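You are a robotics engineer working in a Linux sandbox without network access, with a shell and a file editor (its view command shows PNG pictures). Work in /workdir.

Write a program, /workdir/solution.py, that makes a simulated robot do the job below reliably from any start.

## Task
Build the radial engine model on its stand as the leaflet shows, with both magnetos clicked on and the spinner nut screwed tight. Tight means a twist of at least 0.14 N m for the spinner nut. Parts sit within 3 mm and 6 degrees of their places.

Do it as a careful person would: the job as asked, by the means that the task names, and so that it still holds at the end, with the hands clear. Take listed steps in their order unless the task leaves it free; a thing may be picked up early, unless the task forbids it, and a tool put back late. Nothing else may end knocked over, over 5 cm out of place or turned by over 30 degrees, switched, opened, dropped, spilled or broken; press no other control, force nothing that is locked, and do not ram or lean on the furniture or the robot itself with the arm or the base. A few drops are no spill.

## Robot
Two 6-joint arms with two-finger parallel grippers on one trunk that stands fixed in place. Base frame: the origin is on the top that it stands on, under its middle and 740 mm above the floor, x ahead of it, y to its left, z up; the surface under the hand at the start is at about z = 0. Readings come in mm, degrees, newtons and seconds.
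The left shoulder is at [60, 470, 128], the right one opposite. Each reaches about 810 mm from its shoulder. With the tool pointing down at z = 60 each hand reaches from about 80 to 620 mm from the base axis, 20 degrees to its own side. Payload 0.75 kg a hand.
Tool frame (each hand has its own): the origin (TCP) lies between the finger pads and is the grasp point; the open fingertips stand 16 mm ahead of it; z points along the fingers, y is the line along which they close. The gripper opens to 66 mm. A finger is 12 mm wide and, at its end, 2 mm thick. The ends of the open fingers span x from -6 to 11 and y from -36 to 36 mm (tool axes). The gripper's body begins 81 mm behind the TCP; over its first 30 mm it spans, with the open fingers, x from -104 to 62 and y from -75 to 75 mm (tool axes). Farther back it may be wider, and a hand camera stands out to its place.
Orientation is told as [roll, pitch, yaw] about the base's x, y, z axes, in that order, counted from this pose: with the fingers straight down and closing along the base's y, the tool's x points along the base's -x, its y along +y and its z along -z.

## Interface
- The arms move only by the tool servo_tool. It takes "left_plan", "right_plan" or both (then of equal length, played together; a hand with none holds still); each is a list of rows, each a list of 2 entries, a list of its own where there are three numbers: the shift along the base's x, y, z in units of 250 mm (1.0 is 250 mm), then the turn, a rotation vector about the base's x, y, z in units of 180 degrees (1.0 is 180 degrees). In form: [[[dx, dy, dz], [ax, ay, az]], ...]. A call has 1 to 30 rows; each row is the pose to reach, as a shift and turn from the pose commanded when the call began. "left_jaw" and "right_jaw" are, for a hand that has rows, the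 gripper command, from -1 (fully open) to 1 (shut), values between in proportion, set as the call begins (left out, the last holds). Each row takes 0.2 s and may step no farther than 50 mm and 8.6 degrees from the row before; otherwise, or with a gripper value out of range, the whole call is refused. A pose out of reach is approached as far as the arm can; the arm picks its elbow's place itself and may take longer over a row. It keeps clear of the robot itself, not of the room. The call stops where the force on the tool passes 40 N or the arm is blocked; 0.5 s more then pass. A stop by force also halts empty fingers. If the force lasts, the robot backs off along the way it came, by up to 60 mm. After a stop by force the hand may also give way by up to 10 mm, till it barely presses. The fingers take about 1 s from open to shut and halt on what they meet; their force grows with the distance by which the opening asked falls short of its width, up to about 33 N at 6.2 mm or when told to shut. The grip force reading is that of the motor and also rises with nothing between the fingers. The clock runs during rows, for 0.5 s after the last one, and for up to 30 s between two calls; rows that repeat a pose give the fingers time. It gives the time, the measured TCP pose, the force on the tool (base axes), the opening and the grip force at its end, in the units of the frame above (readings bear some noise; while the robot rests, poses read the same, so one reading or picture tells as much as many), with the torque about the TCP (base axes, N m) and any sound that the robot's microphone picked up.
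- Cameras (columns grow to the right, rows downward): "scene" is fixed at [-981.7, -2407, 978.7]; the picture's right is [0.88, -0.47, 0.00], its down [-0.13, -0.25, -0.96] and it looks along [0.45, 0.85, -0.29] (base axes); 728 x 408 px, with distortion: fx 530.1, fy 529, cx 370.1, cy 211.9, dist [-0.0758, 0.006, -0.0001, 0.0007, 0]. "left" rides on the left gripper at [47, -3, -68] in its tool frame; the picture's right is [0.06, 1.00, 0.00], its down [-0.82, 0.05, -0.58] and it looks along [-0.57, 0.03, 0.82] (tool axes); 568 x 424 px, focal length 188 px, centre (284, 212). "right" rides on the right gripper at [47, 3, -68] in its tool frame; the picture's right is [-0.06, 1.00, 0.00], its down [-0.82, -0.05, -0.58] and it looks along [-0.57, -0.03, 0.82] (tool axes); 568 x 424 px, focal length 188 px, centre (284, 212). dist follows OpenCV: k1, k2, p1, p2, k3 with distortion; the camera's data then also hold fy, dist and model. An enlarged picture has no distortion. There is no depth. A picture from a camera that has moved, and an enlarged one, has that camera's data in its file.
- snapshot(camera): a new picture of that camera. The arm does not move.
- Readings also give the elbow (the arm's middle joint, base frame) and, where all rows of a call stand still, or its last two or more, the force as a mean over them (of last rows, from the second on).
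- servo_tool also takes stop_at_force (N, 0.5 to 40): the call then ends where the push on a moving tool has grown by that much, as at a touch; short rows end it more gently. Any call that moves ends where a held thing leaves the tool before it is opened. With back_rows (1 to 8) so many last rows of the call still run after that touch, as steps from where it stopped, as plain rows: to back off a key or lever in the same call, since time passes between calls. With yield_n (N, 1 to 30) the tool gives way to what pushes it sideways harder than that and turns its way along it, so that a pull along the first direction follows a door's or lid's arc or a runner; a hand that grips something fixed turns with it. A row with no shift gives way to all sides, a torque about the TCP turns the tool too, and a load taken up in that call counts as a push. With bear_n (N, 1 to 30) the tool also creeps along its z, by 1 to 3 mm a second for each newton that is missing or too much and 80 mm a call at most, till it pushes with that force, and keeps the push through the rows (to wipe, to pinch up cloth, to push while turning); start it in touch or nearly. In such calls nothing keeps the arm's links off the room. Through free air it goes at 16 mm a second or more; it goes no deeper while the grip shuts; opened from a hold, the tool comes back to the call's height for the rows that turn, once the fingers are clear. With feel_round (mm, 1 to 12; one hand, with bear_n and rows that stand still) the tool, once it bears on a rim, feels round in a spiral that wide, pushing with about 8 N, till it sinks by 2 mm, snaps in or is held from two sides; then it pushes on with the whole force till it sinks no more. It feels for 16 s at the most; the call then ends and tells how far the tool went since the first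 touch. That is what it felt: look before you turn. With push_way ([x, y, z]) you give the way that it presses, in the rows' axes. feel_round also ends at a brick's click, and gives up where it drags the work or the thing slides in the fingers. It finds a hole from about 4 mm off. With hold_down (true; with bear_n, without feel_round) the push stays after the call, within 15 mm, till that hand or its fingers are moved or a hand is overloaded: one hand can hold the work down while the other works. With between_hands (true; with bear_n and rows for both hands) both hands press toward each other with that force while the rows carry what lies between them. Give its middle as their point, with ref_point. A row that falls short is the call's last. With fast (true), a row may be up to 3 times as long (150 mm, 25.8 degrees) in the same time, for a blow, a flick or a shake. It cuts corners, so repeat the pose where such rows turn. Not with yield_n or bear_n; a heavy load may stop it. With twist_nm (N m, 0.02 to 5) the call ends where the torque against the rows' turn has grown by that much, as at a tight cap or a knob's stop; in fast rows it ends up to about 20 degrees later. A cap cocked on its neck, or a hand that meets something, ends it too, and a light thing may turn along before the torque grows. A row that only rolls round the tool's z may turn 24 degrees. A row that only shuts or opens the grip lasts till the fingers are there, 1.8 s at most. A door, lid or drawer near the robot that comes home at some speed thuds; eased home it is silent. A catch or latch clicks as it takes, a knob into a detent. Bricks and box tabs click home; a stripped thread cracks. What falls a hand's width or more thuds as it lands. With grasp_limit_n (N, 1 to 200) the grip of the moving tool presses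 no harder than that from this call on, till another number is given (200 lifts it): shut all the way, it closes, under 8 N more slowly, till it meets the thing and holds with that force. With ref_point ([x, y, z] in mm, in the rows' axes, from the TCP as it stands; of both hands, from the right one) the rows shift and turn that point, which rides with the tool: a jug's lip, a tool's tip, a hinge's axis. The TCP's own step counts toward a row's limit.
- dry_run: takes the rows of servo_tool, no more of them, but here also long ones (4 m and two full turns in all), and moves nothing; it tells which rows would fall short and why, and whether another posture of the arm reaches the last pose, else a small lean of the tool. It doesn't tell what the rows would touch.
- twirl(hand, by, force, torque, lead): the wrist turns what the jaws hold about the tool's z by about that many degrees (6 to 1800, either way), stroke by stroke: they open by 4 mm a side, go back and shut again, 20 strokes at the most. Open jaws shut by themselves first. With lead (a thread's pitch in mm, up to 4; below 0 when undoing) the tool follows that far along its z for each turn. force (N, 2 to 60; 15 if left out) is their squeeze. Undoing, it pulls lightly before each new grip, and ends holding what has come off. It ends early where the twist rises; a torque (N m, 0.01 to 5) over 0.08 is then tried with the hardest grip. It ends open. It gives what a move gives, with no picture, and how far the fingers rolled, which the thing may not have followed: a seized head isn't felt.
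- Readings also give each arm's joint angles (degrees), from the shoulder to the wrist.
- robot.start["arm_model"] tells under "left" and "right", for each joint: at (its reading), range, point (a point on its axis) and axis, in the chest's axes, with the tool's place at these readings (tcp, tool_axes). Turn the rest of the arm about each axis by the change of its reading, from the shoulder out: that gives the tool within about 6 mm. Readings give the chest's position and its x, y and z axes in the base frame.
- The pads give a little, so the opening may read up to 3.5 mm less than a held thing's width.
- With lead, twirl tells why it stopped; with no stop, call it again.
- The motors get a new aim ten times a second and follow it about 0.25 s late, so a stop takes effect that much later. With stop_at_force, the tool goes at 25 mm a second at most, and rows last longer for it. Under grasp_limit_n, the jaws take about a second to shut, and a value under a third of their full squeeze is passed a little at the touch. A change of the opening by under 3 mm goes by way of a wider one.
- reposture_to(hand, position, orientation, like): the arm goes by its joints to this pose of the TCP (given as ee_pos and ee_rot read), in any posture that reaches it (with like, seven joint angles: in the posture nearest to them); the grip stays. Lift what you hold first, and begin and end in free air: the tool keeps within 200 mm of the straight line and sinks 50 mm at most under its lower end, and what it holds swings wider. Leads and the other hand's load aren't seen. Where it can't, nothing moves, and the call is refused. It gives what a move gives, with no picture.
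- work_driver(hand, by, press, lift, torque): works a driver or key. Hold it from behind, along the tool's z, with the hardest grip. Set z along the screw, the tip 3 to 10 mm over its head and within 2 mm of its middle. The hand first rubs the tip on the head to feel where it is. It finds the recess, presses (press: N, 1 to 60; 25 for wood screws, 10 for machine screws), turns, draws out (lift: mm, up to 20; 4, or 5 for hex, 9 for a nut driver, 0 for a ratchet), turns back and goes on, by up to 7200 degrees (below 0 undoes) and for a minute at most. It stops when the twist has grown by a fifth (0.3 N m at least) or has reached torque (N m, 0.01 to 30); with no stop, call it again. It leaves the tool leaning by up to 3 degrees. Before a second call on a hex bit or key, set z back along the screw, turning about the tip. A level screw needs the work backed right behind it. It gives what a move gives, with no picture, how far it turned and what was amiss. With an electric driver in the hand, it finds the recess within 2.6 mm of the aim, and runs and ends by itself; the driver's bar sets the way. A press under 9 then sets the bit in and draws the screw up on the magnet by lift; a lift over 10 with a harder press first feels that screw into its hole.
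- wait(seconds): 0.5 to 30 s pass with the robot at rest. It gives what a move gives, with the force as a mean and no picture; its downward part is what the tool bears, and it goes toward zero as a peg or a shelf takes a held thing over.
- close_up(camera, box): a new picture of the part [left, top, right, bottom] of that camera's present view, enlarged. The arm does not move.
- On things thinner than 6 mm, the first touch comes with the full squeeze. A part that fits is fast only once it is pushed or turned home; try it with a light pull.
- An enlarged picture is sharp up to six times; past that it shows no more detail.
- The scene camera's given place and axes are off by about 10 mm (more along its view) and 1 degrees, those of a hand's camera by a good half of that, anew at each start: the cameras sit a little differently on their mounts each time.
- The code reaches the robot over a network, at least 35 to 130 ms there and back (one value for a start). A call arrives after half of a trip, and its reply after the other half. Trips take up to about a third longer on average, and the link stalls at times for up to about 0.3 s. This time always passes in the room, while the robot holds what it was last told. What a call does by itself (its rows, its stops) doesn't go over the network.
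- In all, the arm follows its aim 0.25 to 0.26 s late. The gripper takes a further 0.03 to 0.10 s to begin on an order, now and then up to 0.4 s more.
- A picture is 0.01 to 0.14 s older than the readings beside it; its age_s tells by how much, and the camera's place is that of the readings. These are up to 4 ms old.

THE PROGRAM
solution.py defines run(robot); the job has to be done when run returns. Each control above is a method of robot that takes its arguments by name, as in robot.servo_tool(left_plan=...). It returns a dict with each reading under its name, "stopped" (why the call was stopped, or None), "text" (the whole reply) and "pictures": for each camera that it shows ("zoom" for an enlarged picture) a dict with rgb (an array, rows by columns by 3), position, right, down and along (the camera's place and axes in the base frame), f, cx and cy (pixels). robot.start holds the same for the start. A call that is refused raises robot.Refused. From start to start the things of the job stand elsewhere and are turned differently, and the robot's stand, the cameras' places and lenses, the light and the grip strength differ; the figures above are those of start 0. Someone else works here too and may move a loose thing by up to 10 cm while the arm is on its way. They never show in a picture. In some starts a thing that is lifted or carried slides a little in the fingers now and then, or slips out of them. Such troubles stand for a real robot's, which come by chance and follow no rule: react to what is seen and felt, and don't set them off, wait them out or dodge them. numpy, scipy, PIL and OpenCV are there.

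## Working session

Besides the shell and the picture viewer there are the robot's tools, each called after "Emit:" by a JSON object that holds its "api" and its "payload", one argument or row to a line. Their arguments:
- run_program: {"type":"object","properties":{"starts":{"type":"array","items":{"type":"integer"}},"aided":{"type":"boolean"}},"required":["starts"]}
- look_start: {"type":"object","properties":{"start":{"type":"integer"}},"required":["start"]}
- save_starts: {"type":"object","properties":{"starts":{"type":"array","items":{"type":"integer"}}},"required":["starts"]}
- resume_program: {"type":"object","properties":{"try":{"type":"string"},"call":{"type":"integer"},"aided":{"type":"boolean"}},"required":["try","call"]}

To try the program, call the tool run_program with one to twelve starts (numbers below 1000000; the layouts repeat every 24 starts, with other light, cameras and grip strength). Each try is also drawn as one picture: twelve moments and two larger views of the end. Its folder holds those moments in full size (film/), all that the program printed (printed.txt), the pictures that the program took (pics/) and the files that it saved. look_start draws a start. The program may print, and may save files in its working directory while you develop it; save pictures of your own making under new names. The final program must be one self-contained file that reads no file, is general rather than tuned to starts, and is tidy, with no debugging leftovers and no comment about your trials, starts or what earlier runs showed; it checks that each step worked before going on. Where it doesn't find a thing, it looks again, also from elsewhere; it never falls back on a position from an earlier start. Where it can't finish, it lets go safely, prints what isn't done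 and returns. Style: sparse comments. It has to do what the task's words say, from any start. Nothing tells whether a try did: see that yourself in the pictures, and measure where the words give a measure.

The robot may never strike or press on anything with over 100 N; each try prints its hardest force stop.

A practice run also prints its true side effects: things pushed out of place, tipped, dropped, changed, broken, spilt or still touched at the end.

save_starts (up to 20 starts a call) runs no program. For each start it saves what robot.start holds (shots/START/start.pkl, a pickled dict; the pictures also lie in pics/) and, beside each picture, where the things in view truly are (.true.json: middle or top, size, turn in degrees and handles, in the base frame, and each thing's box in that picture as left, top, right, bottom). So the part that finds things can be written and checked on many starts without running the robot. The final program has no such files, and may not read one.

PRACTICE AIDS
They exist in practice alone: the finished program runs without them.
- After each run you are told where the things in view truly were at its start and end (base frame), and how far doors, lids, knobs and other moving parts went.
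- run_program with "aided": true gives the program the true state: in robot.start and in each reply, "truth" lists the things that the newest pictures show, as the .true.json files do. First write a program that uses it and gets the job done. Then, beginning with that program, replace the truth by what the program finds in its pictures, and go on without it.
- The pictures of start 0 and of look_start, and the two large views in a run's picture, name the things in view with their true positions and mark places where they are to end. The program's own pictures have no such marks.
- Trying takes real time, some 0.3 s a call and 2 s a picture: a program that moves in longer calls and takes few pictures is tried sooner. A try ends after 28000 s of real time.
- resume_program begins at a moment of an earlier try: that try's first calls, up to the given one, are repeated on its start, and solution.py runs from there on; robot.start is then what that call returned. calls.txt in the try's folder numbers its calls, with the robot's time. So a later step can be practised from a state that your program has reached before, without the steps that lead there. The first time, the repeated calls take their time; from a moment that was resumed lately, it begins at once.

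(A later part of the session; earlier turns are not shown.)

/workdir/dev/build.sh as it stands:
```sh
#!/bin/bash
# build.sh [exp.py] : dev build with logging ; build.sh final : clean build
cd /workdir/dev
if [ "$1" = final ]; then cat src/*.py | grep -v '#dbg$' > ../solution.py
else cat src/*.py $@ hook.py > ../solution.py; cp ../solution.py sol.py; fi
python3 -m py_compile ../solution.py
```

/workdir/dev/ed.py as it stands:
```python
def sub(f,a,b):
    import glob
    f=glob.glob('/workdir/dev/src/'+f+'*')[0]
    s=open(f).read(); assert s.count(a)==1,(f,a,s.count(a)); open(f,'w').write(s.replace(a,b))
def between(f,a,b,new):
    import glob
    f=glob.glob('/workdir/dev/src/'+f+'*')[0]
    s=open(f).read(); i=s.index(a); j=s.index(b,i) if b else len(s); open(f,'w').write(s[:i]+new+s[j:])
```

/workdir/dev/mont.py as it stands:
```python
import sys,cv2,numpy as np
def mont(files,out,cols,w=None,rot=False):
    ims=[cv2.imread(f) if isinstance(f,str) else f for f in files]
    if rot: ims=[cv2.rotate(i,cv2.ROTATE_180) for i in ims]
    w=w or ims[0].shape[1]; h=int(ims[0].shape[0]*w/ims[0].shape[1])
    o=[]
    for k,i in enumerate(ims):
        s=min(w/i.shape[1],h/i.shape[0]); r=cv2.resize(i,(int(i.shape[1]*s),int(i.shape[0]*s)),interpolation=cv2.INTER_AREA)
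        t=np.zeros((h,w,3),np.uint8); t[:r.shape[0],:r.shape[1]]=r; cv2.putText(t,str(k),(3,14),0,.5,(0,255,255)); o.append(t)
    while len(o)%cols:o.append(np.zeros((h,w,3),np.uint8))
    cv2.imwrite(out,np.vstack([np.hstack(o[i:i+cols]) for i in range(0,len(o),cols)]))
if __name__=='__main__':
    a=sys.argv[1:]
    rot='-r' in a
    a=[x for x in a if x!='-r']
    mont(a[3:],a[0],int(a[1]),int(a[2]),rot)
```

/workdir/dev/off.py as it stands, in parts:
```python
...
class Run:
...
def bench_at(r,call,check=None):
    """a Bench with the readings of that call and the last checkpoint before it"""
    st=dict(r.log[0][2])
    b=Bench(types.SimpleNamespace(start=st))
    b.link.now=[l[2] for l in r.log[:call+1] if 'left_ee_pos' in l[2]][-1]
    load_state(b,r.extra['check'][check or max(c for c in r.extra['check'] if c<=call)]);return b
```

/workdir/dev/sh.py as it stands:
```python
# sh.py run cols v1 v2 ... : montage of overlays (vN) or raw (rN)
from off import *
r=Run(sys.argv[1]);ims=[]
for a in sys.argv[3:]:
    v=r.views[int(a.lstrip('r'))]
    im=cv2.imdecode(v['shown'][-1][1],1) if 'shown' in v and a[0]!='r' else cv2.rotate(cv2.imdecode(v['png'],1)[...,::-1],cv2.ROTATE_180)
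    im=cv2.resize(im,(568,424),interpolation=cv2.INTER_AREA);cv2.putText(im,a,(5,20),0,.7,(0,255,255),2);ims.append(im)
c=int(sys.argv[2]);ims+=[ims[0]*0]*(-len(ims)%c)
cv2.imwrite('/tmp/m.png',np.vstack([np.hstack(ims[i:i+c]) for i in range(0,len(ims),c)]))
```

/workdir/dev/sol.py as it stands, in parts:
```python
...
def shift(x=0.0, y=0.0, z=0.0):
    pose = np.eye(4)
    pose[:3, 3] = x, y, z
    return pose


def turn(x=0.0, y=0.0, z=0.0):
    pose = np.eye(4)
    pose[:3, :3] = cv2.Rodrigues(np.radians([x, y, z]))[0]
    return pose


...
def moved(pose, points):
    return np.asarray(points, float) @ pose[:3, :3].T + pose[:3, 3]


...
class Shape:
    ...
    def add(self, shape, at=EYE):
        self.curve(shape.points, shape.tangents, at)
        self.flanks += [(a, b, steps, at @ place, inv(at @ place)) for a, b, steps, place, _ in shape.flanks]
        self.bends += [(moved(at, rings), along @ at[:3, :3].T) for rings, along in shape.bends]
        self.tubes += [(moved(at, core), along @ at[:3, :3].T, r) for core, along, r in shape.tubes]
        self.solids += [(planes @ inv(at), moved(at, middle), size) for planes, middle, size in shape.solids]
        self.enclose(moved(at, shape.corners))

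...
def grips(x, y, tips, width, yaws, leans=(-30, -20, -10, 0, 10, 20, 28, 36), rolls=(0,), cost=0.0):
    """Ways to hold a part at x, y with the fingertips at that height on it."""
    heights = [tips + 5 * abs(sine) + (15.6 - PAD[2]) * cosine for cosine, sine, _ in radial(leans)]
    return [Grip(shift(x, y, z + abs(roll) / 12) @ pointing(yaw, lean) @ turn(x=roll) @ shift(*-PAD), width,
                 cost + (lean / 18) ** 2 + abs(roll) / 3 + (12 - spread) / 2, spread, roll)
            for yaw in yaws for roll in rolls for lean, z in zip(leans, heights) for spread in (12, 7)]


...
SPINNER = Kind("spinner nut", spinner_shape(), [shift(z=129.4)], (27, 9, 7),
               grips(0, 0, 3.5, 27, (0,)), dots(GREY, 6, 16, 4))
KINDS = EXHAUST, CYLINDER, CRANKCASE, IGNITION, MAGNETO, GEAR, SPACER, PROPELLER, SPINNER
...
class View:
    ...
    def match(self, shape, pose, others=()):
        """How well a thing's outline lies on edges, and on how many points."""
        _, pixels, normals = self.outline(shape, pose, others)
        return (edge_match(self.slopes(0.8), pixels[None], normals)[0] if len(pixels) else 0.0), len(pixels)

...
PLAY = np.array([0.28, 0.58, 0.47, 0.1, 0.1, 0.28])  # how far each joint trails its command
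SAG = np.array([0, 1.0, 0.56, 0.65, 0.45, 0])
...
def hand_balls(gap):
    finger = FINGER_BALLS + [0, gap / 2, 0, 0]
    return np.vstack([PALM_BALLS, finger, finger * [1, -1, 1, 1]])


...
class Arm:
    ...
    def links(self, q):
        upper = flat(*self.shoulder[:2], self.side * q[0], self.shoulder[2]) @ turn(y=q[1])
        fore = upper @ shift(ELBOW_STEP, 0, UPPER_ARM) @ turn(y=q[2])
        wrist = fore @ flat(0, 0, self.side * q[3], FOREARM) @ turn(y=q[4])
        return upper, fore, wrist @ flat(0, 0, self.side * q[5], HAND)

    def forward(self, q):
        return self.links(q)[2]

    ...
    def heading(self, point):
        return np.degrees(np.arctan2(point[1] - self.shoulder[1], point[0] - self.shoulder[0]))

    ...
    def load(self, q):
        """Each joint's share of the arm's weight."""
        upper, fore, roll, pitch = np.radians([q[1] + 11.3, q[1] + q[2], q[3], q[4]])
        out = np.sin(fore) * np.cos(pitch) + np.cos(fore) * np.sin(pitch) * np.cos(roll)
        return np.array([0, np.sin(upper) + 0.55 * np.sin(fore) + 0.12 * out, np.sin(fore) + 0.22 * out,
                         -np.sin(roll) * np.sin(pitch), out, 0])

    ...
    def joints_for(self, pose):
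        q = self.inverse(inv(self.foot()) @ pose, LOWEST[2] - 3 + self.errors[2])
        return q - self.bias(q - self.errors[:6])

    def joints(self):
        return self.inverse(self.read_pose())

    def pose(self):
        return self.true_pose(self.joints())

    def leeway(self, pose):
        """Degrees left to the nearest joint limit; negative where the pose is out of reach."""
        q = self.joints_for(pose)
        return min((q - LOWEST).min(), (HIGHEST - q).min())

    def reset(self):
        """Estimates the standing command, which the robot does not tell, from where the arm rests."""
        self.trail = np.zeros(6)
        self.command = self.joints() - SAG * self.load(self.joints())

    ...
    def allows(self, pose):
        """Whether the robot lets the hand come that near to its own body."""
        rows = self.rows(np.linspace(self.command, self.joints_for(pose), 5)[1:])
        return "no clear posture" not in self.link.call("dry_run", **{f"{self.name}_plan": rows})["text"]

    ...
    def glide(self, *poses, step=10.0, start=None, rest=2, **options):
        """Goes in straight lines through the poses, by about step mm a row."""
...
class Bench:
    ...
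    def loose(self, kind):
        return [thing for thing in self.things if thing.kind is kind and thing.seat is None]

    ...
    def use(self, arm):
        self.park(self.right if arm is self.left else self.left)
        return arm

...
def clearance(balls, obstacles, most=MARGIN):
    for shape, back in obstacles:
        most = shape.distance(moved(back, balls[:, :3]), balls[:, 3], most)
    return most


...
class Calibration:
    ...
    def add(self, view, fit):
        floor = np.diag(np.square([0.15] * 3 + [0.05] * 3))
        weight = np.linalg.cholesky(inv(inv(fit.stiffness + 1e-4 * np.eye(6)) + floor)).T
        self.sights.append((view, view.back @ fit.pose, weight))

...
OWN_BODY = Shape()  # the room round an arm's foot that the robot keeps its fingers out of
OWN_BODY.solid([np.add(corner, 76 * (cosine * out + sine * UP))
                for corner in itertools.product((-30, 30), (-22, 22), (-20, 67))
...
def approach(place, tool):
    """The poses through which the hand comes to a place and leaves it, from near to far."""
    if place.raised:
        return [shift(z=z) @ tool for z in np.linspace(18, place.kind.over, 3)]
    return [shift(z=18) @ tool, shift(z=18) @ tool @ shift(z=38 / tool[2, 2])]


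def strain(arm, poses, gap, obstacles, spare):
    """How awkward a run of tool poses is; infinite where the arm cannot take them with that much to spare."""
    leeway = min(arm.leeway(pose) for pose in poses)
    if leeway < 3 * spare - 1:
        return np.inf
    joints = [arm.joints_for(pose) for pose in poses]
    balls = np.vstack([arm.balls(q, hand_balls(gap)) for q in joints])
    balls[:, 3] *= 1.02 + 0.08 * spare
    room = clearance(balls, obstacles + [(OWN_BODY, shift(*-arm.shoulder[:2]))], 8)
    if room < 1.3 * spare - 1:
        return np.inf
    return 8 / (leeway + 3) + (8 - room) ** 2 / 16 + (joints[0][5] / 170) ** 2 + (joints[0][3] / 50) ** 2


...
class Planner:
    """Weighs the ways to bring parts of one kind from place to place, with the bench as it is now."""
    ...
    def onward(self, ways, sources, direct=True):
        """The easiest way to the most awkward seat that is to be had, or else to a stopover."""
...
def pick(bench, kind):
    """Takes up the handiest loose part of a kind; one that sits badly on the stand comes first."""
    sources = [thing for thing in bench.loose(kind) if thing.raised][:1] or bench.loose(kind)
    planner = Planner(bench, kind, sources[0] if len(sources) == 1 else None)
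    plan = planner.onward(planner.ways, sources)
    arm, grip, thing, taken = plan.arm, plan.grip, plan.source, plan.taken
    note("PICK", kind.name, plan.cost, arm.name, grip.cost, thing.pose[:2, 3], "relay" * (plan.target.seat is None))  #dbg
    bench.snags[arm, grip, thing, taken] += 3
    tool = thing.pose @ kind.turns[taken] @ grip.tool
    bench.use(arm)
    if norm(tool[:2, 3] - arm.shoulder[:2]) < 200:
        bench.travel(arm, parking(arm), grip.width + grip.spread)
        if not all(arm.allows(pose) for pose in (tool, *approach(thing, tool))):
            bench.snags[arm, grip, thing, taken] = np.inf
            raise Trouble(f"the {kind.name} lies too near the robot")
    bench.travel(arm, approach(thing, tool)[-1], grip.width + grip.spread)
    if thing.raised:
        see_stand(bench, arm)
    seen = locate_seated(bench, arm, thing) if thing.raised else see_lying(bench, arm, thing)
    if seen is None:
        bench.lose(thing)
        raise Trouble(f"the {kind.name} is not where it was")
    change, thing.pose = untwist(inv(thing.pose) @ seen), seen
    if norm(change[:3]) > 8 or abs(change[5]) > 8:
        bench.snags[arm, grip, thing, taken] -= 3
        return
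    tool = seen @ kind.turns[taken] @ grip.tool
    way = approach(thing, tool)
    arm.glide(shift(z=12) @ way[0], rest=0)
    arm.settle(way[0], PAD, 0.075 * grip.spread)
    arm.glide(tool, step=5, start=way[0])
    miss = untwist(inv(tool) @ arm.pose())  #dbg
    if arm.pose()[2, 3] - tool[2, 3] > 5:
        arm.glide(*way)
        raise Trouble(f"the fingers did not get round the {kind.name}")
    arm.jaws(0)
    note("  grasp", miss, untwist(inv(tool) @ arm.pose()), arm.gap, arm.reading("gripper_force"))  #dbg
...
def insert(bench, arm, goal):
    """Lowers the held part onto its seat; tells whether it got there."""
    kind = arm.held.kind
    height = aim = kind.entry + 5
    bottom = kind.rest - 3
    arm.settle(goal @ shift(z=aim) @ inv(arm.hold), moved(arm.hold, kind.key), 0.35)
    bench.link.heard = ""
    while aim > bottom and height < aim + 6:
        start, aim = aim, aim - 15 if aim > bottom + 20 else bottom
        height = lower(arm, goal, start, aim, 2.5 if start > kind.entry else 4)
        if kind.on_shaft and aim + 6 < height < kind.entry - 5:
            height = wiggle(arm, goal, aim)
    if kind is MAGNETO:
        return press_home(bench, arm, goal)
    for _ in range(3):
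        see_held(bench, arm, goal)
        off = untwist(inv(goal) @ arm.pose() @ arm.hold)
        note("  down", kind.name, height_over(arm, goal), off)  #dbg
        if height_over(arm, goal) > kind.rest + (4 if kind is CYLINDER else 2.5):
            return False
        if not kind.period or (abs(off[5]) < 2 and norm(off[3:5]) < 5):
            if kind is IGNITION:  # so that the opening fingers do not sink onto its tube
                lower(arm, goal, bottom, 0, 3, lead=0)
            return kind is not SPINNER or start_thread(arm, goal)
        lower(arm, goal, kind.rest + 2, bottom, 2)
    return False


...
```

```bash
cd /workdir/dev && cat > /tmp/a.py <<'E'
from off import *
r=Run('027_start21');b=bench_at(r,630);a=b.left
for c in range(618,752):
    n,k,rep=r.log[c]
    if n=='servo_tool' and ('out of reach' in rep['text'] or c>745):
        b.link.now=rep;q=a.joints();p=a.pose()
        balls=a.balls(q,hand_balls(39))[8:]
        up=a.links(q)[0];L=moved(inv(up),balls[:,:3]);d=np.hypot(L[:,0],L[:,1])-balls[:,3];i=d.argmin()
        s=norm(balls[:,:3]-a.shoulder,axis=1)-balls[:,3]
        print(c,q.round(),p[:3,3].round(),p[:3,2],'own %.1f'%clearance(balls,[(OWN_BODY,shift(*-a.shoulder[:2]))],50),'upper %.1f'%d[i],L[i].round(),hand_balls(39)[i],'sh %.1f'%s.min(),hand_balls(39)[s.argmin()])
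print(a.shoulder, r.log[630][2]['text'][:400])
E
PYTHONPATH=.:$PYTHONPATH python3 /tmp/a.py | cut -c1-230; grep -E '  stand' ../runs/027_start21/notes.txt | tail -12 | cut -c1-150; python3 sh.py 027_start21 3 149 150 r151 r157 r163 172
```

```text
630 [  8. -17. 146.  -3.  72.  -3.] [193. 454.  52.] [-0.34  0.05 -0.94] own 11.1 upper 91.5 [  91.  -17. -117.] [  8.4 -20.8  14.3   1.3] sh 99.6 [ 52.   0. -81.  15.]
631 [  8. -17. 146.  -3.  72.  -3.] [193. 454.  52.] [-0.34  0.05 -0.94] own 11.1 upper 91.4 [  91.  -17. -117.] [  8.4 -20.8  14.3   1.3] sh 99.5 [ 52.   0. -81.  15.]
639 [  3. -16. 147.   1.  71.   6.] [191. 453.  47.] [-0.35 -0.04 -0.93] own 9.8 upper 85.2 [  86.    8. -119.] [ 8.4 20.8 14.3  1.3] sh 99.0 [ 52.   0. -81.  15.]
651 [  8. -17. 146.  -3.  73.  -3.] [192. 454.  53.] [-0.34  0.05 -0.94] own 10.5 upper 90.8 [  90.  -18. -116.] [  8.4 -20.8  14.3   1.3] sh 99.3 [ 52.   0. -81.  15.]
652 [  8. -17. 146.  -3.  73.  -3.] [192. 454.  53.] [-0.34  0.05 -0.94] own 10.3 upper 90.5 [  90.  -17. -116.] [  8.4 -20.8  14.3   1.3] sh 99.0 [ 52.   0. -81.  15.]
660 [  3. -16. 147.   1.  71.   5.] [190. 454.  47.] [-0.35 -0.04 -0.93] own 9.1 upper 84.2 [  85.    9. -119.] [ 8.4 20.8 14.3  1.3] sh 98.0 [ 52.   0. -81.  15.]
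668 [  8. -16. 146.  -3.  73.  -3.] [193. 454.  52.] [-0.35  0.05 -0.93] own 11.6 upper 93.0 [  93.  -18. -117.] [  8.4 -20.8  14.3   1.3] sh 100.7 [ 52.   0. -81.  15.]
669 [  8. -16. 146.  -2.  73.  -3.] [193. 454.  52.] [-0.35  0.05 -0.93] own 11.2 upper 92.7 [  92.  -18. -117.] [  8.4 -20.8  14.3   1.3] sh 100.4 [ 52.   0. -81.  15.]
676 [  3. -17. 146.   1.  72.   5.] [192. 456.  52.] [-0.35 -0.04 -0.94] own 10.9 upper 86.2 [  87.   11. -116.] [ 8.4 20.8 14.3  1.3] sh 99.9 [ 52.   0. -81.  15.]
677 [  3. -17. 147.   1.  72.   5.] [190. 453.  51.] [-0.34 -0.04 -0.94] own 9.3 upper 82.9 [  84.    9. -118.] [ 8.4 20.8 14.3  1.3] sh 97.6 [ 52.   0. -81.  15.]
687 [  9. -16. 146.  -3.  73.  -2.] [193. 453.  53.] [-0.35  0.06 -0.94] own 11.0 upper 92.2 [  92.  -17. -116.] [  8.4 -20.8  14.3   1.3] sh 100.2 [ 52.   0. -81.  15.]
688 [  9. -16. 146.  -3.  73.  -2.] [192. 453.  52.] [-0.35  0.06 -0.94] own 10.7 upper 91.7 [  91.  -17. -117.] [  8.4 -20.8  14.3   1.3] sh 99.6 [ 52.   0. -81.  15.]
696 [  3. -16. 147.   1.  71.   5.] [191. 454.  46.] [-0.35 -0.04 -0.94] own 9.6 upper 84.0 [  85.    9. -121.] [ 8.4 20.8 14.3  1.3] sh 97.4 [ 52.   0. -81.  15.]
704 [  9. -16. 146.  -2.  73.  -3.] [194. 452.  53.] [-0.35  0.05 -0.93] own 11.7 upper 94.2 [  94.  -18. -115.] [  8.4 -20.8  14.3   1.3] sh 101.8 [ 52.   0. -81.  15.]
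705 [  8. -16. 146.  -2.  73.  -3.] [193. 454.  52.] [-0.36  0.05 -0.93] own 11.0 upper 92.8 [  92.  -18. -116.] [  8.4 -20.8  14.3   1.3] sh 100.7 [ 52.   0. -81.  15.]
712 [  2. -16. 146.   1.  72.   5.] [192. 456.  51.] [-0.36 -0.04 -0.93] own 10.7 upper 86.2 [  87.   10. -117.] [ 8.4 20.8 14.3  1.3] sh 99.8 [ 52.   0. -81.  15.]
713 [  3. -16. 147.   1.  72.   5.] [191. 454.  49.] [-0.35 -0.04 -0.94] own 9.7 upper 84.6 [  85.   10. -118.] [ 8.4 20.8 14.3  1.3] sh 98.4 [ 52.   0. -81.  15.]
721 [  8. -17. 146.  -2.  73.  -3.] [193. 454.  53.] [-0.35  0.05 -0.94] own 11.4 upper 92.2 [  92.  -18. -116.] [  8.4 -20.8  14.3   1.3] sh 100.1 [ 52.   0. -81.  15.]
722 [  8. -16. 146.  -2.  73.  -3.] [192. 454.  53.] [-0.35  0.05 -0.94] own 10.8 upper 91.7 [  91.  -18. -116.] [  8.4 -20.8  14.3   1.3] sh 99.8 [ 52.   0. -81.  15.]
730 [  3. -16. 147.   1.  71.   5.] [191. 455.  46.] [-0.35 -0.04 -0.94] own 9.9 upper 84.7 [  85.    9. -121.] [ 8.4 20.8 14.3  1.3] sh 97.9 [ 52.   0. -81.  15.]
738 [  8. -16. 145.  -3.  74.  -3.] [194. 454.  56.] [-0.35  0.05 -0.93] own 12.0 upper 93.7 [  93.  -17. -114.] [  8.4 -20.8  14.3   1.3] sh 102.3 [ 52.   0. -81.  15.]
739 [  8. -16. 145.  -3.  74.  -3.] [194. 454.  55.] [-0.35  0.05 -0.93] own 11.9 upper 93.6 [  93.  -17. -114.] [  8.4 -20.8  14.3   1.3] sh 102.2 [ 52.   0. -81.  15.]
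746 [  2. -16. 147.   1.  72.   5.] [192. 457.  50.] [-0.35 -0.04 -0.94] own 11.1 upper 86.5 [  87.   11. -118.] [ 8.4 20.8 14.3  1.3] sh 99.5 [ 52.   0. -81.  15.]
747 [  2. -14. 148.   1.  69.   5.] [192. 456.  38.] [-0.35 -0.04 -0.94] own 10.7 upper 86.8 [  88.   10. -126.] [ 8.4 20.8 14.3  1.3] sh 97.8 [ 52.   0. -81.  15.]
748 [  2. -11. 149.   1.  63.   4.] [192. 456.  19.] [-0.34 -0.04 -0.94] own 3.3 upper 91.5 [  92.   10. -139.] [ 8.4 20.8 14.3  1.3] sh 98.7 [ 52.   0. -81.  15.]
749 [  3. -11. 149.   1.  63.   4.] [192. 456.  18.] [-0.34 -0.04 -0.94] own 3.3 upper 91.6 [  92.   10. -139.] [ 8.4 20.8 14.3  1.3] sh 98.8 [ 52.   0. -81.  15.]
750 [  2. -18. 141.   0.  78.   5.] [209. 459.  78.] [-0.33 -0.04 -0.94] own 27.7 upper 106.5 [ 107.   12. -100.] [ 8.4 20.8 14.3  1.3] sh 119.4 [ 52.   0. -81.  15.]
[ 60. 470. 128.] time: 1250.6
left_ee_pos: [188.2, 460.3, 56.4]
left_ee_rot: [0.9, 22.1, -12.5]
left_force: [0.8, -0.3, 2.5]
left_wrist_torque: [0.03, 0.05, -0.08]
left_finger_gap: 39.1
left_gripper_force: 0.0
left_joint angles: [8.2, -16.5, 0.0, 146.1, -2.7, 72.4, -3.1]
left_elbow: [33.2, 475.7, 434.1]
left hand out of reach, approached as far as the arm can: row 3 (row 3: the arm would meet the robot's body; sho
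[c520 v144 t1037]   stand (0.46135518, 961) 0.68 [-0.09  0.12 -0.34 -0.03  0.06  0.03]
[c546 v150 t1094]   stand (0.4575404, 679) 0.67 [-0.36 -0.13 -0.48 -0.17  0.28  0.19]
[c553 v153 t1106]   stand (0.48372376, 709) 0.68 [ 0.08  0.13 -0.07 -0.09  0.3  -0.02]
[c562 v156 t1127]   stand (0.47851416, 706) 0.68 [ 0.01 -0.17 -0.41 -0.12  0.32 -0.03]
[c570 v159 t1144]   stand (0.4781719, 708) 0.67 [-0.04 -0.11 -0.49 -0.08  0.31  0.02]
[c577 v162 t1156]   stand (0.47389197, 695) 0.68 [ 0.04  0.17 -0.52 -0.13  0.31  0.03]
[c583 v165 t1165]   stand (0.4698072, 699) 0.67 [ 0.12  0.18 -0.55 -0.11  0.29 -0.  ]
[c590 v168 t1178]   stand (0.46495908, 708) 0.67 [-0.2   0.05 -0.23 -0.1   0.3  -0.05]
[c610 v173 t1219]   stand (0.41908923, 696) 0.64 [ 0.55 -0.8  -0.03 -0.05  0.05  0.02]
[c753 v191 t1411]   stand (0.3736284, 714) 0.69 [ 0.57  0.31  0.14 -0.02 -0.03 -0.06]
[c757 v193 t1414]   stand (0.37419802, 710) 0.69 [-0.13  0.04  0.25 -0.04 -0.01 -0.  ]
[c773 v195 t1453]   stand (0.40801877, 964) 0.67 [ 0.09  0.14  0.49  0.03 -0.15  0.07]
```

View /tmp/m.png

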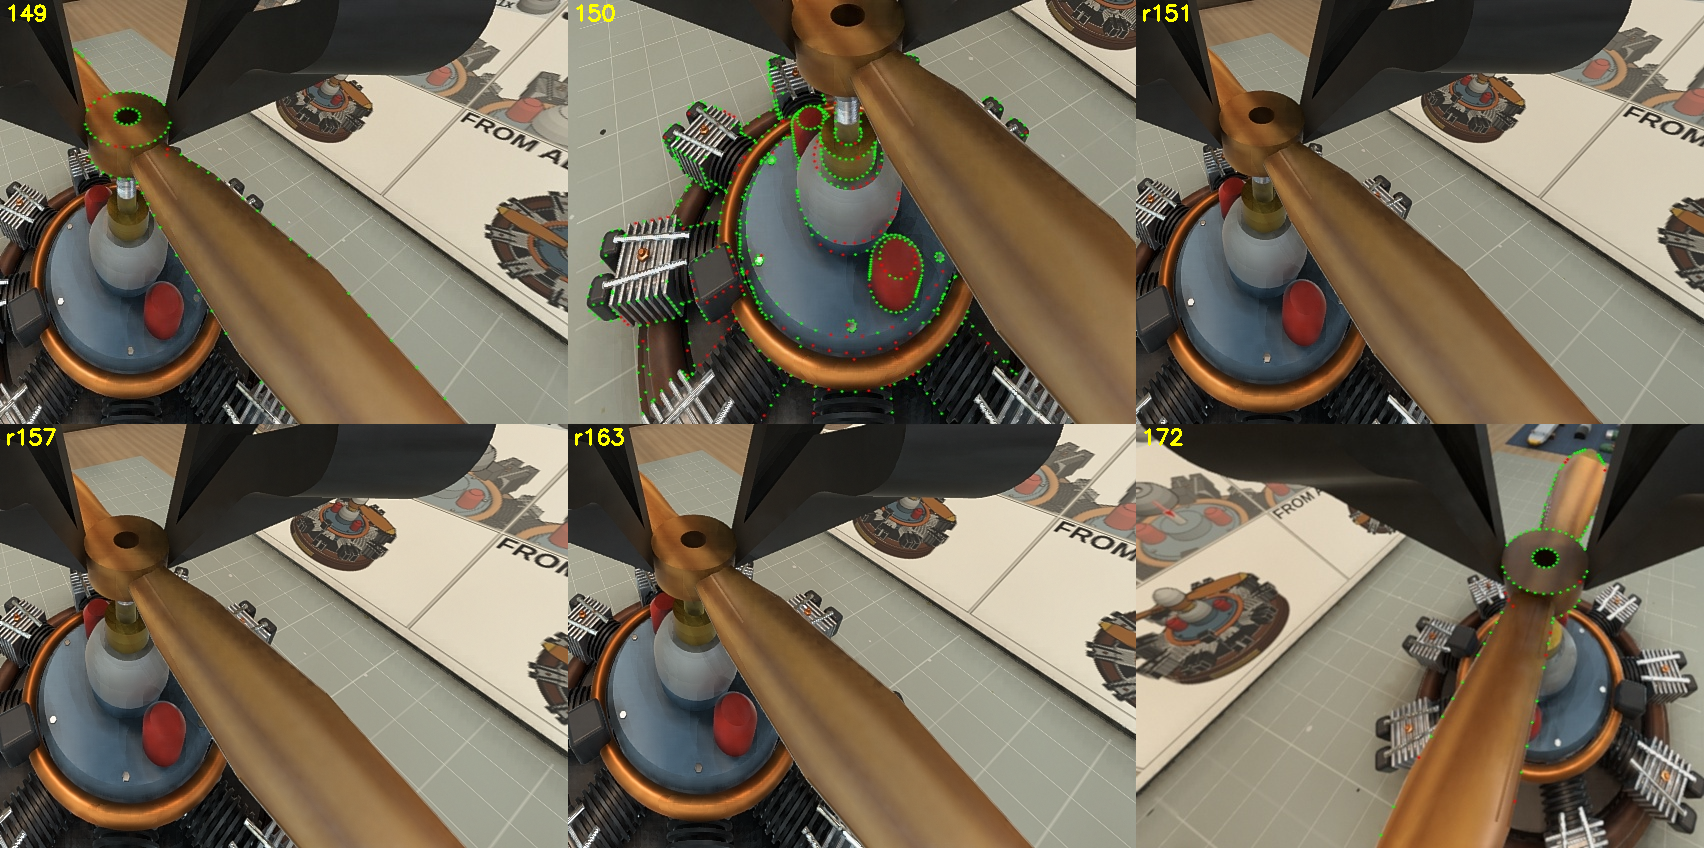

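```bash
cd /workdir/dev && cat > /tmp/a.py <<'E'
from off import *
rows=[]
for d in sorted(glob.glob('/workdir/runs/02[4-7]*')):
    try:r=Run(d)
    except Exception: continue
    seen=set()
    for c,(n,k,rep) in enumerate(r.log):
        if n!='dry_run':continue
        b=bench_at(r,c);name=list(k)[0][:-5];a=getattr(b,name);a.reset()
        s=a.forward(a.command);row=k[name+'_plan'][-1];p=turn(*np.array(row[1])*180)@s;p[:3,3]=s[:3,3]+np.array(row[0])*250
        H=hand_balls(a.gap);B=np.c_[moved(p,H[:,:3]),H[:,3]];rad=norm(B[:,:2]-a.shoulder[:2],axis=1)-B[:,3];hi=B[:,2]>70;i=np.where(hi,rad,999).argmin()
        m=re.findall(r'row 4: the arm would meet the robot.s body; short by ([\d.]+)',rep['text'])
        own=clearance(B,[(OWN_BODY,shift(*-a.shoulder[:2]))],50)
        key=(round(rad[i]/2),round(B[i,2]/10),bool(m))
        if key in seen or(rad[i]>112 and not m):continue
        seen.add(key)
        rows.append((rad[i],'%s %d %s gap %.0f d %.0f rad %.0f z %.0f az %.0f ball %s own %.0f %s'%(d[-11:],c,name[0],a.gap,norm(p[:2,3]-a.shoulder[:2]),rad[i],B[i,2],a.heading(B[i]),H[i],own,m)))
for _,s in sorted(rows):print(s)
E
PYTHONPATH=.:$PYTHONPATH python3 /tmp/a.py | cut -c1-200
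```

```text
027_start21 680 l gap 34 d 123 rad 82 z 169 az -1 ball [ -82.    0. -120.   32.] own -4 ['23.0']
/024_start2 579 l gap 40 d 146 rad 86 z 181 az -33 ball [ -82.    0. -120.   32.] own 13 []
/024_start2 578 l gap 40 d 146 rad 86 z 163 az -33 ball [ -82.    0. -120.   32.] own 13 []
027_start33 324 l gap 39 d 165 rad 88 z 177 az -85 ball [ -82.    0. -120.   32.] own 30 []
027_start33 323 l gap 39 d 165 rad 88 z 159 az -85 ball [ -82.    0. -120.   32.] own 23 []
026_start33 333 l gap 39 d 165 rad 88 z 177 az -85 ball [ -82.    0. -120.   32.] own 30 []
026_start33 332 l gap 39 d 165 rad 89 z 159 az -85 ball [ -82.    0. -120.   32.] own 23 []
027_start21 644 l gap 34 d 122 rad 91 z 116 az -7 ball [ 52.   0. -81.  15.] own -2 ['10.0']
027_start33 325 l gap 39 d 170 rad 92 z 215 az -83 ball [ -82.    0. -120.   32.] own 45 []
027_start21 683 l gap 34 d 126 rad 92 z 135 az -4 ball [ 52.   0. -81.  15.] own 3 []
027_start21 682 l gap 34 d 126 rad 93 z 117 az -4 ball [ 52.   0. -81.  15.] own 3 []
026_start33 334 l gap 39 d 170 rad 93 z 215 az -83 ball [ -82.    0. -120.   32.] own 44 []
027_start21 623 l gap 39 d 126 rad 93 z 120 az -8 ball [ 52.   0. -81.  15.] own 3 ['6.0']
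024_start23 316 l gap 24 d 131 rad 94 z 132 az -84 ball [-10.   64.  -88.   14.5] own 12 []
024_start23 317 l gap 24 d 131 rad 94 z 150 az -84 ball [-10.   64.  -88.   14.5] own 13 []
027_start21 646 l gap 34 d 126 rad 94 z 115 az -3 ball [ 52.   0. -81.  15.] own 3 []
027_start21 634 l gap 39 d 126 rad 94 z 130 az -6 ball [ 52.   0. -81.  15.] own 6 []
027_start21 633 l gap 39 d 126 rad 94 z 112 az -6 ball [ 52.   0. -81.  15.] own 1 []
027_start21 734 l gap 39 d 126 rad 95 z 132 az -4 ball [ 52.   0. -81.  15.] own 3 []
027_start21 733 l gap 39 d 126 rad 95 z 114 az -4 ball [ 52.   0. -81.  15.] own 3 []
/024_start2 580 l gap 40 d 158 rad 96 z 219 az -37 ball [ -82.    0. -120.   32.] own 29 []
027_start21 642 l gap 34 d 126 rad 96 z 114 az -2 ball [ 52.   0. -81.  15.] own -1 ['8.0']
027_start21 626 l gap 39 d 130 rad 97 z 136 az -3 ball [ 52.   0. -81.  15.] own 6 []
027_start21 625 l gap 39 d 130 rad 97 z 118 az -3 ball [ 52.   0. -81.  15.] own 6 []
025_start29 350 l gap 24 d 161 rad 100 z 144 az -11 ball [ 10.   64.  -88.   14.5] own 24 []
027_start21 621 l gap 39 d 130 rad 100 z 118 az -2 ball [ 52.   0. -81.  15.] own 0 ['11.0']
025_start29 349 l gap 24 d 161 rad 100 z 126 az -11 ball [ 10.   64.  -88.   14.5] own 13 []
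027_start36 293 l gap 38 d 154 rad 100 z 115 az -103 ball [-10.   64.  -88.   14.5] own 13 []
027_start36 294 l gap 38 d 154 rad 100 z 133 az -103 ball [-10.   64.  -88.   14.5] own 22 []
026_start36 321 l gap 38 d 154 rad 101 z 115 az -103 ball [-10.   64.  -88.   14.5] own 13 []
026_start36 322 l gap 38 d 154 rad 101 z 132 az -103 ball [-10.   64.  -88.   14.5] own 22 []
027_start14 468 l gap 50 d 149 rad 103 z 105 az -55 ball [ 52.   0. -81.  15.] own 3 ['3.0']
/024_start0 310 l gap 24 d 142 rad 103 z 150 az -17 ball [ 10.   64.  -88.   14.5] own 10 []
/024_start0 309 l gap 24 d 142 rad 103 z 132 az -17 ball [ 10.   64.  -88.   14.5] own 8 []
027_start21 684 l gap 34 d 139 rad 106 z 173 az -5 ball [ 52.   0. -81.  15.] own 16 []
027_start31 560 l gap 39 d 151 rad 106 z 129 az -21 ball [ 52.   0. -81.  15.] own 11 []
027_start31 559 l gap 39 d 151 rad 106 z 111 az -21 ball [ 52.   0. -81.  15.] own 6 []
025_start29 351 l gap 24 d 169 rad 107 z 182 az -11 ball [ 10.   64.  -88.   14.5] own 40 []
027_start21 635 l gap 39 d 139 rad 108 z 168 az -5 ball [ 52.   0. -81.  15.] own 19 []
/024_start1 340 l gap 24 d 168 rad 109 z 144 az -70 ball [ 10.  -64.  -88.   14.5] own 32 []
/024_start1 339 l gap 24 d 168 rad 110 z 126 az -70 ball [ 10.  -64.  -88.   14.5] own 22 []
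025_start43 331 l gap 24 d 155 rad 110 z 131 az 14 ball [ 10.   64.  -88.   14.5] own 21 []
025_start43 330 l gap 24 d 155 rad 110 z 113 az 14 ball [ 10.   64.  -88.   14.5] own 13 []
027_start21 627 l gap 39 d 144 rad 111 z 174 az -4 ball [ 52.   0. -81.  15.] own 19 []
/024_start0 285 l gap 39 d 178 rad 111 z 171 az -34 ball [ 10.   64.  -88.   14.5] own 34 []
/024_start0 284 l gap 39 d 178 rad 111 z 132 az -34 ball [ 10.   64.  -88.   14.5] own 21 []
026_start32 271 l gap 39 d 190 rad 111 z 170 az -50 ball [ 10.   64.  -88.   14.5] own 42 []
/024_start0 283 l gap 39 d 178 rad 111 z 114 az -34 ball [ 10.   64.  -88.   14.5] own 9 []
024_start23 318 l gap 24 d 148 rad 111 z 188 az -83 ball [-10.   64.  -88.   14.5] own 33 []
026_start32 270 l gap 39 d 190 rad 111 z 132 az -50 ball [ 10.   64.  -88.   14.5] own 21 []
026_start32 269 l gap 39 d 190 rad 111 z 113 az -50 ball [ 10.   64.  -88.   14.5] own 11 []
027_start31 561 l gap 39 d 157 rad 112 z 167 az -23 ball [ 52.   0. -81.  15.] own 23 []
```

```bash
cd /workdir/dev && cat > /tmp/e.py <<'E'
from ed import *
sub('80','''    bench.use(arm)
    if norm(tool[:2, 3] - arm.shoulder[:2]) < 200:
''','''    out = norm(tool[:2, 3] - bench.use(arm).shoulder[:2])
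    if out < 200:
''')
sub('80','''    way = approach(thing, tool)
    arm.glide(shift(z=12)''','''    way = approach(thing, tool)[-1 if out < 155 else 0:]  # beside the arm's foot there is no room to settle low
    arm.glide(shift(z=12)''')
sub('80','height < kind.entry - 5:','height < kind.entry - 0.5:')
sub('40','''        rows = self.rows(np.linspace(self.command, self.joints_for(pose), 5)[1:])
''','''        q = self.joints_for(pose)
        rows = self.rows(np.linspace(self.command, q - SAG * self.load(q), 5)[1:])
''')
sub('75','76 * (cosine','71 * (cosine')
sub('75','''    room = clearance(balls, obstacles + [(OWN_BODY, shift(*-arm.shoulder[:2]))], 8)
''','''    as_read = shift(*-arm.shoulder[:2]) @ arm.forward(joints[0]) @ inv(poses[0])
    room = clearance(balls, obstacles + [(OWN_BODY, as_read)], 8)
''')
sub('27','''               grips(0, 0, 3.5, 27, (0,)), dots''','''               grips(0, 0, 3.5, 27, (0,)) + grips(3.5, 0, 3.5, 27, (0,), (-30, -20), cost=4), dots''')
E
PYTHONPATH=. python3 /tmp/e.py && ./build.sh && cat res.py && cat > /tmp/a.py <<'E'
from off import *
r=Run('027_start21');b=bench_at(r,618);sol.note=lambda *a:None
for dx in(6,0,-3,-6,-9,-12):
    b=bench_at(r,618);t=b.loose(SPINNER)[0];t.pose=shift(dx)@t.pose;P=Planner(b,SPINNER,t)
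    try:
        p=P.onward(P.ways,[t]);a=p.arm;tool=t.pose@SPINNER.turns[p.taken]@p.grip.tool;q=a.joints_for(tool);H=hand_balls(27+p.grip.spread)
        o=[clearance(np.c_[moved(a.forward(x),H[:,:3]),H[:,3]],[(OWN_BODY,shift(*-a.shoulder[:2]))],50)-5 for x in(q,q-SAG*a.load(q),q-SAG*a.load(q)+PLAY*[0,1,1,0,-1,0],q-SAG*a.load(q)-PLAY*[0,1,1,0,-1,0])]
        print(dx,p.cost,p.grip.cost,p.grip.spread,tool[:3,2],q.round(),np.round(o,1),p.target.seat is None)
    except Trouble as e:print(dx,e)
E
PYTHONPATH=.:$PYTHONPATH python3 /tmp/a.py | cut -c1-200
```

```text
# res.py run call : append resume state to solution.py
import sys,glob,pickle
d=sorted(glob.glob('/workdir/runs/'+sys.argv[1]+'*'))[0];log,v,ex=pickle.load(open(d+'/log.pkl','rb'));c=int(sys.argv[2])
now=[l[2] for l in log[:c+1] if 'left_ee_pos' in l[2]][-1]
open('/workdir/solution.py','a').write('RESUME=_pk.loads(%r)\n'%pickle.dumps(({**log[0][2],**now,'pictures':log[0][2]['pictures']},ex['check'][c])))
print('resume call',int(open(d+'/calls.txt').read().split('\n')[-2].split()[0])-(len(log)-1)+c)
6 5.991933508487608 1.234567901234568 12 [-0.34 -0.02 -0.94] [  4. -10. 148.   0.  63.   2.] [ 7.4  9.6  6.3 13. ] False
0 6.011706090691023 1.234567901234568 12 [-0.33  0.07 -0.94] [  9. -11. 149.  -4.  63.  -5.] [ 3.5  6.   1.7 10.1] False
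-3 6.444602226419958 1.234567901234568 12 [-0.33  0.07 -0.94] [ 10. -11. 150.  -4.  63.  -4.] [ 0.5  3.  -1.3  7.1] False
-6 7.984642136156948 1.234567901234568 12 [-0.33  0.07 -0.94] [ 10. -12. 150.  -3.  63.  -4.] [-2.5 -0.  -4.3  4.1] False
-9 11.782364289578958 5.234567901234568 12 [-0.33  0.07 -0.94] [ 10. -12. 150.  -3.  63.  -4.] [-2.   0.4 -3.8  4.6] False
-12 13.627505126345284 5.234567901234568 12 [-0.34 -0.02 -0.94] [  4. -12. 151.   0.  63.   3.] [-3.  -0.9 -4.1  2.4] False
```

```bash
cd /workdir/dev && cat > /tmp/e.py <<'E'
from ed import *
sub('40','''        q = self.joints_for(pose)
        rows = self.rows(np.linspace(self.command, q - SAG * self.load(q), 5)[1:])
''','''        rows = self.rows(np.linspace(self.command, self.joints_for(pose), 5)[1:])
''')
sub('75','71 * (cosine','73 * (cosine')
E
PYTHONPATH=. python3 /tmp/e.py && ./build.sh && python3 res.py 027_start21 618
```

```text
resume call 618
```

Emit:
{"api": "resume_program", "payload": {
  "try": "027_start21",
  "call": 618
}}

```text
start 21: the program ran to its end; ended at 1563 s after 154 calls; force stops 0; side effects: none; picture: runs/028_start21/film.png
truly, at the start (base frame, mm): engine stand middle [320.0, 72.0, 69.0], turned -87.0 degrees; exhaust ring middle [431.0, -146.0, 6.0], turned -94.0 degrees; engine cylinder middle [365.0, 458.0, 15.0], turned 164.0 degrees; engine cylinder middle [161.0, 149.0, 15.0], turned 3.0 degrees; engine cylinder middle [527.0, 437.0, 15.0], turned 43.0 degrees; engine cylinder middle [138.0, 27.0, 15.0], turned -109.0 degrees; engine cylinder middle [63.0, 273.0, 15.0], turned 77.0 degrees; engine cylinder middle [420.0, 379.0, 15.0], turned -97.0 degrees; engine cylinder middle [471.0, 318.0, 15.0], turned -88.0 degrees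; engine cylinder middle [283.0, 217.0, 15.0], turned 155.0 degrees; engine cylinder middle [376.0, 241.0, 15.0], turned -97.0 degrees; front crankcase middle [263.0, -92.0, 15.0], turned -83.0 degrees; ignition ring middle [235.0, -258.0, 10.0], turned 156.0 degrees; gear housing middle [553.0, 353.0, 11.0], turned 132.0 degrees; brass spacer middle [413.0, -312.0, 6.0], turned -38.0 degrees; wooden propeller middle [448.0, 135.0, 7.0], turned -91.0 degrees
truly, at the end (base frame, mm): engine stand middle [321.0, 72.0, 69.0], turned -88.0 degrees; exhaust ring middle [321.0, 72.0, 28.0], turned -74.0 degrees; engine cylinder middle [368.0, 36.0, 49.0], turned -38.0 degrees; engine cylinder middle [334.0, 14.0, 49.0], turned -77.0 degrees; engine cylinder middle [329.0, 130.0, 49.0], turned 82.0 degrees; engine cylinder middle [265.0, 90.0, 49.0], turned 162.0 degrees; engine cylinder middle [294.0, 19.0, 49.0], turned -117.0 degrees; engine cylinder middle [364.0, 111.0, 49.0], turned 42.0 degrees; engine cylinder middle [289.0, 121.0, 49.0], turned 122.0 degrees; engine cylinder middle [379.0, 74.0, 49.0], turned 2.0 degrees; engine cylinder middle [266.0, 49.0, 49.0], turned -157.0 degrees; front crankcase middle [321.0, 72.0, 67.0], turned -87.0 degrees; ignition ring middle [321.0, 73.0, 70.0], turned -88.0 degrees; gear housing middle [321.0, 71.0, 93.0], turned 89.0 degrees; brass spacer middle [321.0, 72.0, 110.0], turned -13.0 degrees; wooden propeller middle [321.0, 72.0, 123.0], turned -88.0 degrees
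```

```bash
cd /workdir/dev; grep -v -E '  turn|  stand' ../runs/028_start21/notes.txt | cut -c1-170 | head -40; cat > st.py <<'E'
# insertion statistics per kind
import re,glob,sys,collections
S=collections.defaultdict(list)
for d in sorted(sum((glob.glob('/workdir/runs/'+a+'*') for a in sys.argv[1:]),[])):
    for blk in open(d+'/notes.txt').read().split('] PICK ')[1:]:
        k=' '.join(re.match(r'[a-z ]+',blk)[0].split())
        downs=[float(x) for x in re.findall(r'  down [a-z ]+ (-?[\d.]+)',blk)]
        if downs:S[k].append((d[-11:],downs))
for k,v in S.items():
    print(k,len(v),'first',sum(len(x)==1 for _,x in v),[(d[-2:],[round(h) for h in x]) for d,x in v if len(x)>1])
E
python3 st.py 026 027
```

```text
[c0 v-1 t1233] PICK spinner nut 6.22 left 1.23 [184.88 455.45] 
[c3 v-1 t1241]   > dry_run None every row is in reach
[c4 v-1 t1241]   > dry_run None every row is in reach
[c5 v-1 t1241]   > dry_run None every row is in reach
[c7 v0 t1244]   lying spinner nut 0.60 [ 0.24 -0.34  0.92 -0.   -0.    0.21]
[c8 v0 t1245]    settle [ -1.45  -0.28 -13.23] 0.39 [-0.12 -1.75 -1.61  0.03  2.98 -0.2 ]
[c9 v0 t1249]    settle [ 1.34 -0.5   1.21] 0.55 [-0.24  0.36  0.13  0.04  0.04 -0.21]
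[c11 v0 t1254]   grasp [ 0.87 -1.23 -0.41  0.    0.05  0.08] [ 0.92 -1.15 -0.18 -0.04  0.05  0.17] 25.00 32.9
[c13 v1 t1256]   held spinner nut 25.00 0.65 [-0.41 -0.11  1.88 -0.01 -0.57 -0.  ]
[c13 v1 t1256] DELIVER 4.53 [326.01  69.68 129.4 ]
[c18 v3 t1265]   held spinner nut 25.00 0.49 [-0.02 -0.02 -0.08 -0.28  0.41 -0.41]
[c19 v4 t1265]    settle [ -0.75  -0.17 -12.92] 0.37 [-0.14 -0.35 -1.94  0.08  2.14  0.53]
[c20 v4 t1270]    settle [-0.53  0.75 -0.49] 0.24 [ 0.15  0.15 -0.34 -0.17  0.27  0.44]
[c21 v4 t1274]    settle [-1.18  0.57 -0.42] 0.29 [ 0.08  0.24 -0.43 -0.03  0.23 -0.16]
[c22 v4 t1278]    settle [ 0.08 -1.54 -0.01] 0.35 [-0.08 -0.11  0.14 -0.23 -0.19 -0.17]
[c23 v4 t1283]    settle [-0.07  1.09 -0.39] 0.26 [ 0.15  0.1  -0.26 -0.09  0.3   0.4 ]
[c24 v4 t1287]    settle [-0.32 -1.01 -0.54] 0.30 [-0.04 -0.09  0.05 -0.17 -0.17  0.15]
[c25 v4 t1291]    settle [ 0.43 -0.48  0.49] 0.23 [-0.01 -0.08  0.2  -0.11 -0.15  0.21]
[c26 v4 t1293]   lower 4.00 [ 0.23  0.05  7.82 -0.04  0.05  0.16] [ 0.1  3.6 11.7] 25.00
[c27 v5 t1293]   held spinner nut 25.00 0.59 [ 0.07  0.04 -0.02  0.38 -0.62  0.58]
[c27 v5 t1293]   down spinner nut 7.88 [ 0.29 -0.03  7.88 -0.6  -0.58 -0.24]
[c29 v5 t1300]   lower 12.58 [ 0.02 -0.09  7.41  0.48  0.57 -0.26] [ -7.9  11.1 -10.3] 25.40
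[c30 v5 t1301]   lower 6.58 [-0.17  0.03  7.31  0.48  0.57 -0.25] [ 6.3 -5.7  7.4] 25.40
[c39 v7 t1317]   seated spinner nut 0.63 [-0.32  0.41  1.48 -0.04  0.25  0.01]
[c40 v7 t1318]    settle [0.78 0.68 1.69] 0.42 [ 0.19  0.03  0.27 -0.26 -0.07 -0.03]
[c41 v7 t1323]    settle [0.72 0.93 0.5 ] 0.11 [ 0.12 -0.24  0.48 -0.02 -0.34  0.1 ]
[c42 v7 t1327]    settle [-0.23 -0.98 -0.33] 0.29 [-0.03  0.19 -0.36 -0.19  0.34 -0.17]
[c43 v7 t1331]    settle [-0.16 -0.4   0.1 ] 0.24 [-0.06  0.01  0.01  0.03 -0.06 -0.29]
[c147 v7 t1545] TIGHT 0.07 [0.   0.   0.03 0.02 0.01 0.02 0.02 0.17 0.22 0.26] 2034
[c153 v8 t1558]   seated spinner nut 0.55 [ 0.29 -0.45  0.79 -0.12 -0.06  0.  ]
[c154 v8 t1562] real s 1314.69 cpu 7.59 rss 129
exhaust ring 16 first 16 []
cylinder 151 first 138 [('25', [3, 0]), ('31', [3, -1, 2]), ('31', [9, 1]), ('32', [4, 1]), ('34', [3, 3, 11, 12, 12, 12]), ('34', [3, 2]), ('34', [10, 1]), ('34', [9, 1]), ('36', [3, 9, 0]), ('13', [7, 0]), ('14', [9, 10, 3]), ('33', [10, 2]), ('36', [8, 0])]
front crankcase 17 first 10 [('33', [74, 1]), ('34', [73, -1]), ('36', [87, 87, 86, 74, 69, 74]), ('36', [74, 0]), ('t6', [75, 75, 1]), ('15', [74, 0]), ('16', [74, 0])]
ignition ring 16 first 14 [('33', [-6, 1, -3]), ('33', [3, 0])]
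gear housing 15 first 14 [('25', [45, 0])]
brass spacer 15 first 10 [('31', [34, 32, 34, 0]), ('34', [22, -1]), ('14', [22, 1]), ('21', [22, 35, 35, 35, 35, 1]), ('31', [34, 17, 33, 0])]
propeller 15 first 8 [('25', [12, 0]), ('34', [21, 9, 23, 0]), ('13', [22, 22, 22, 0]), ('15', [22, 20, 1]), ('21', [23, 23, 23, 23, 20, 23]), ('31', [22, 22, 22, 0]), ('33', [22, 0])]
spinner nut 14 first 14 []
```

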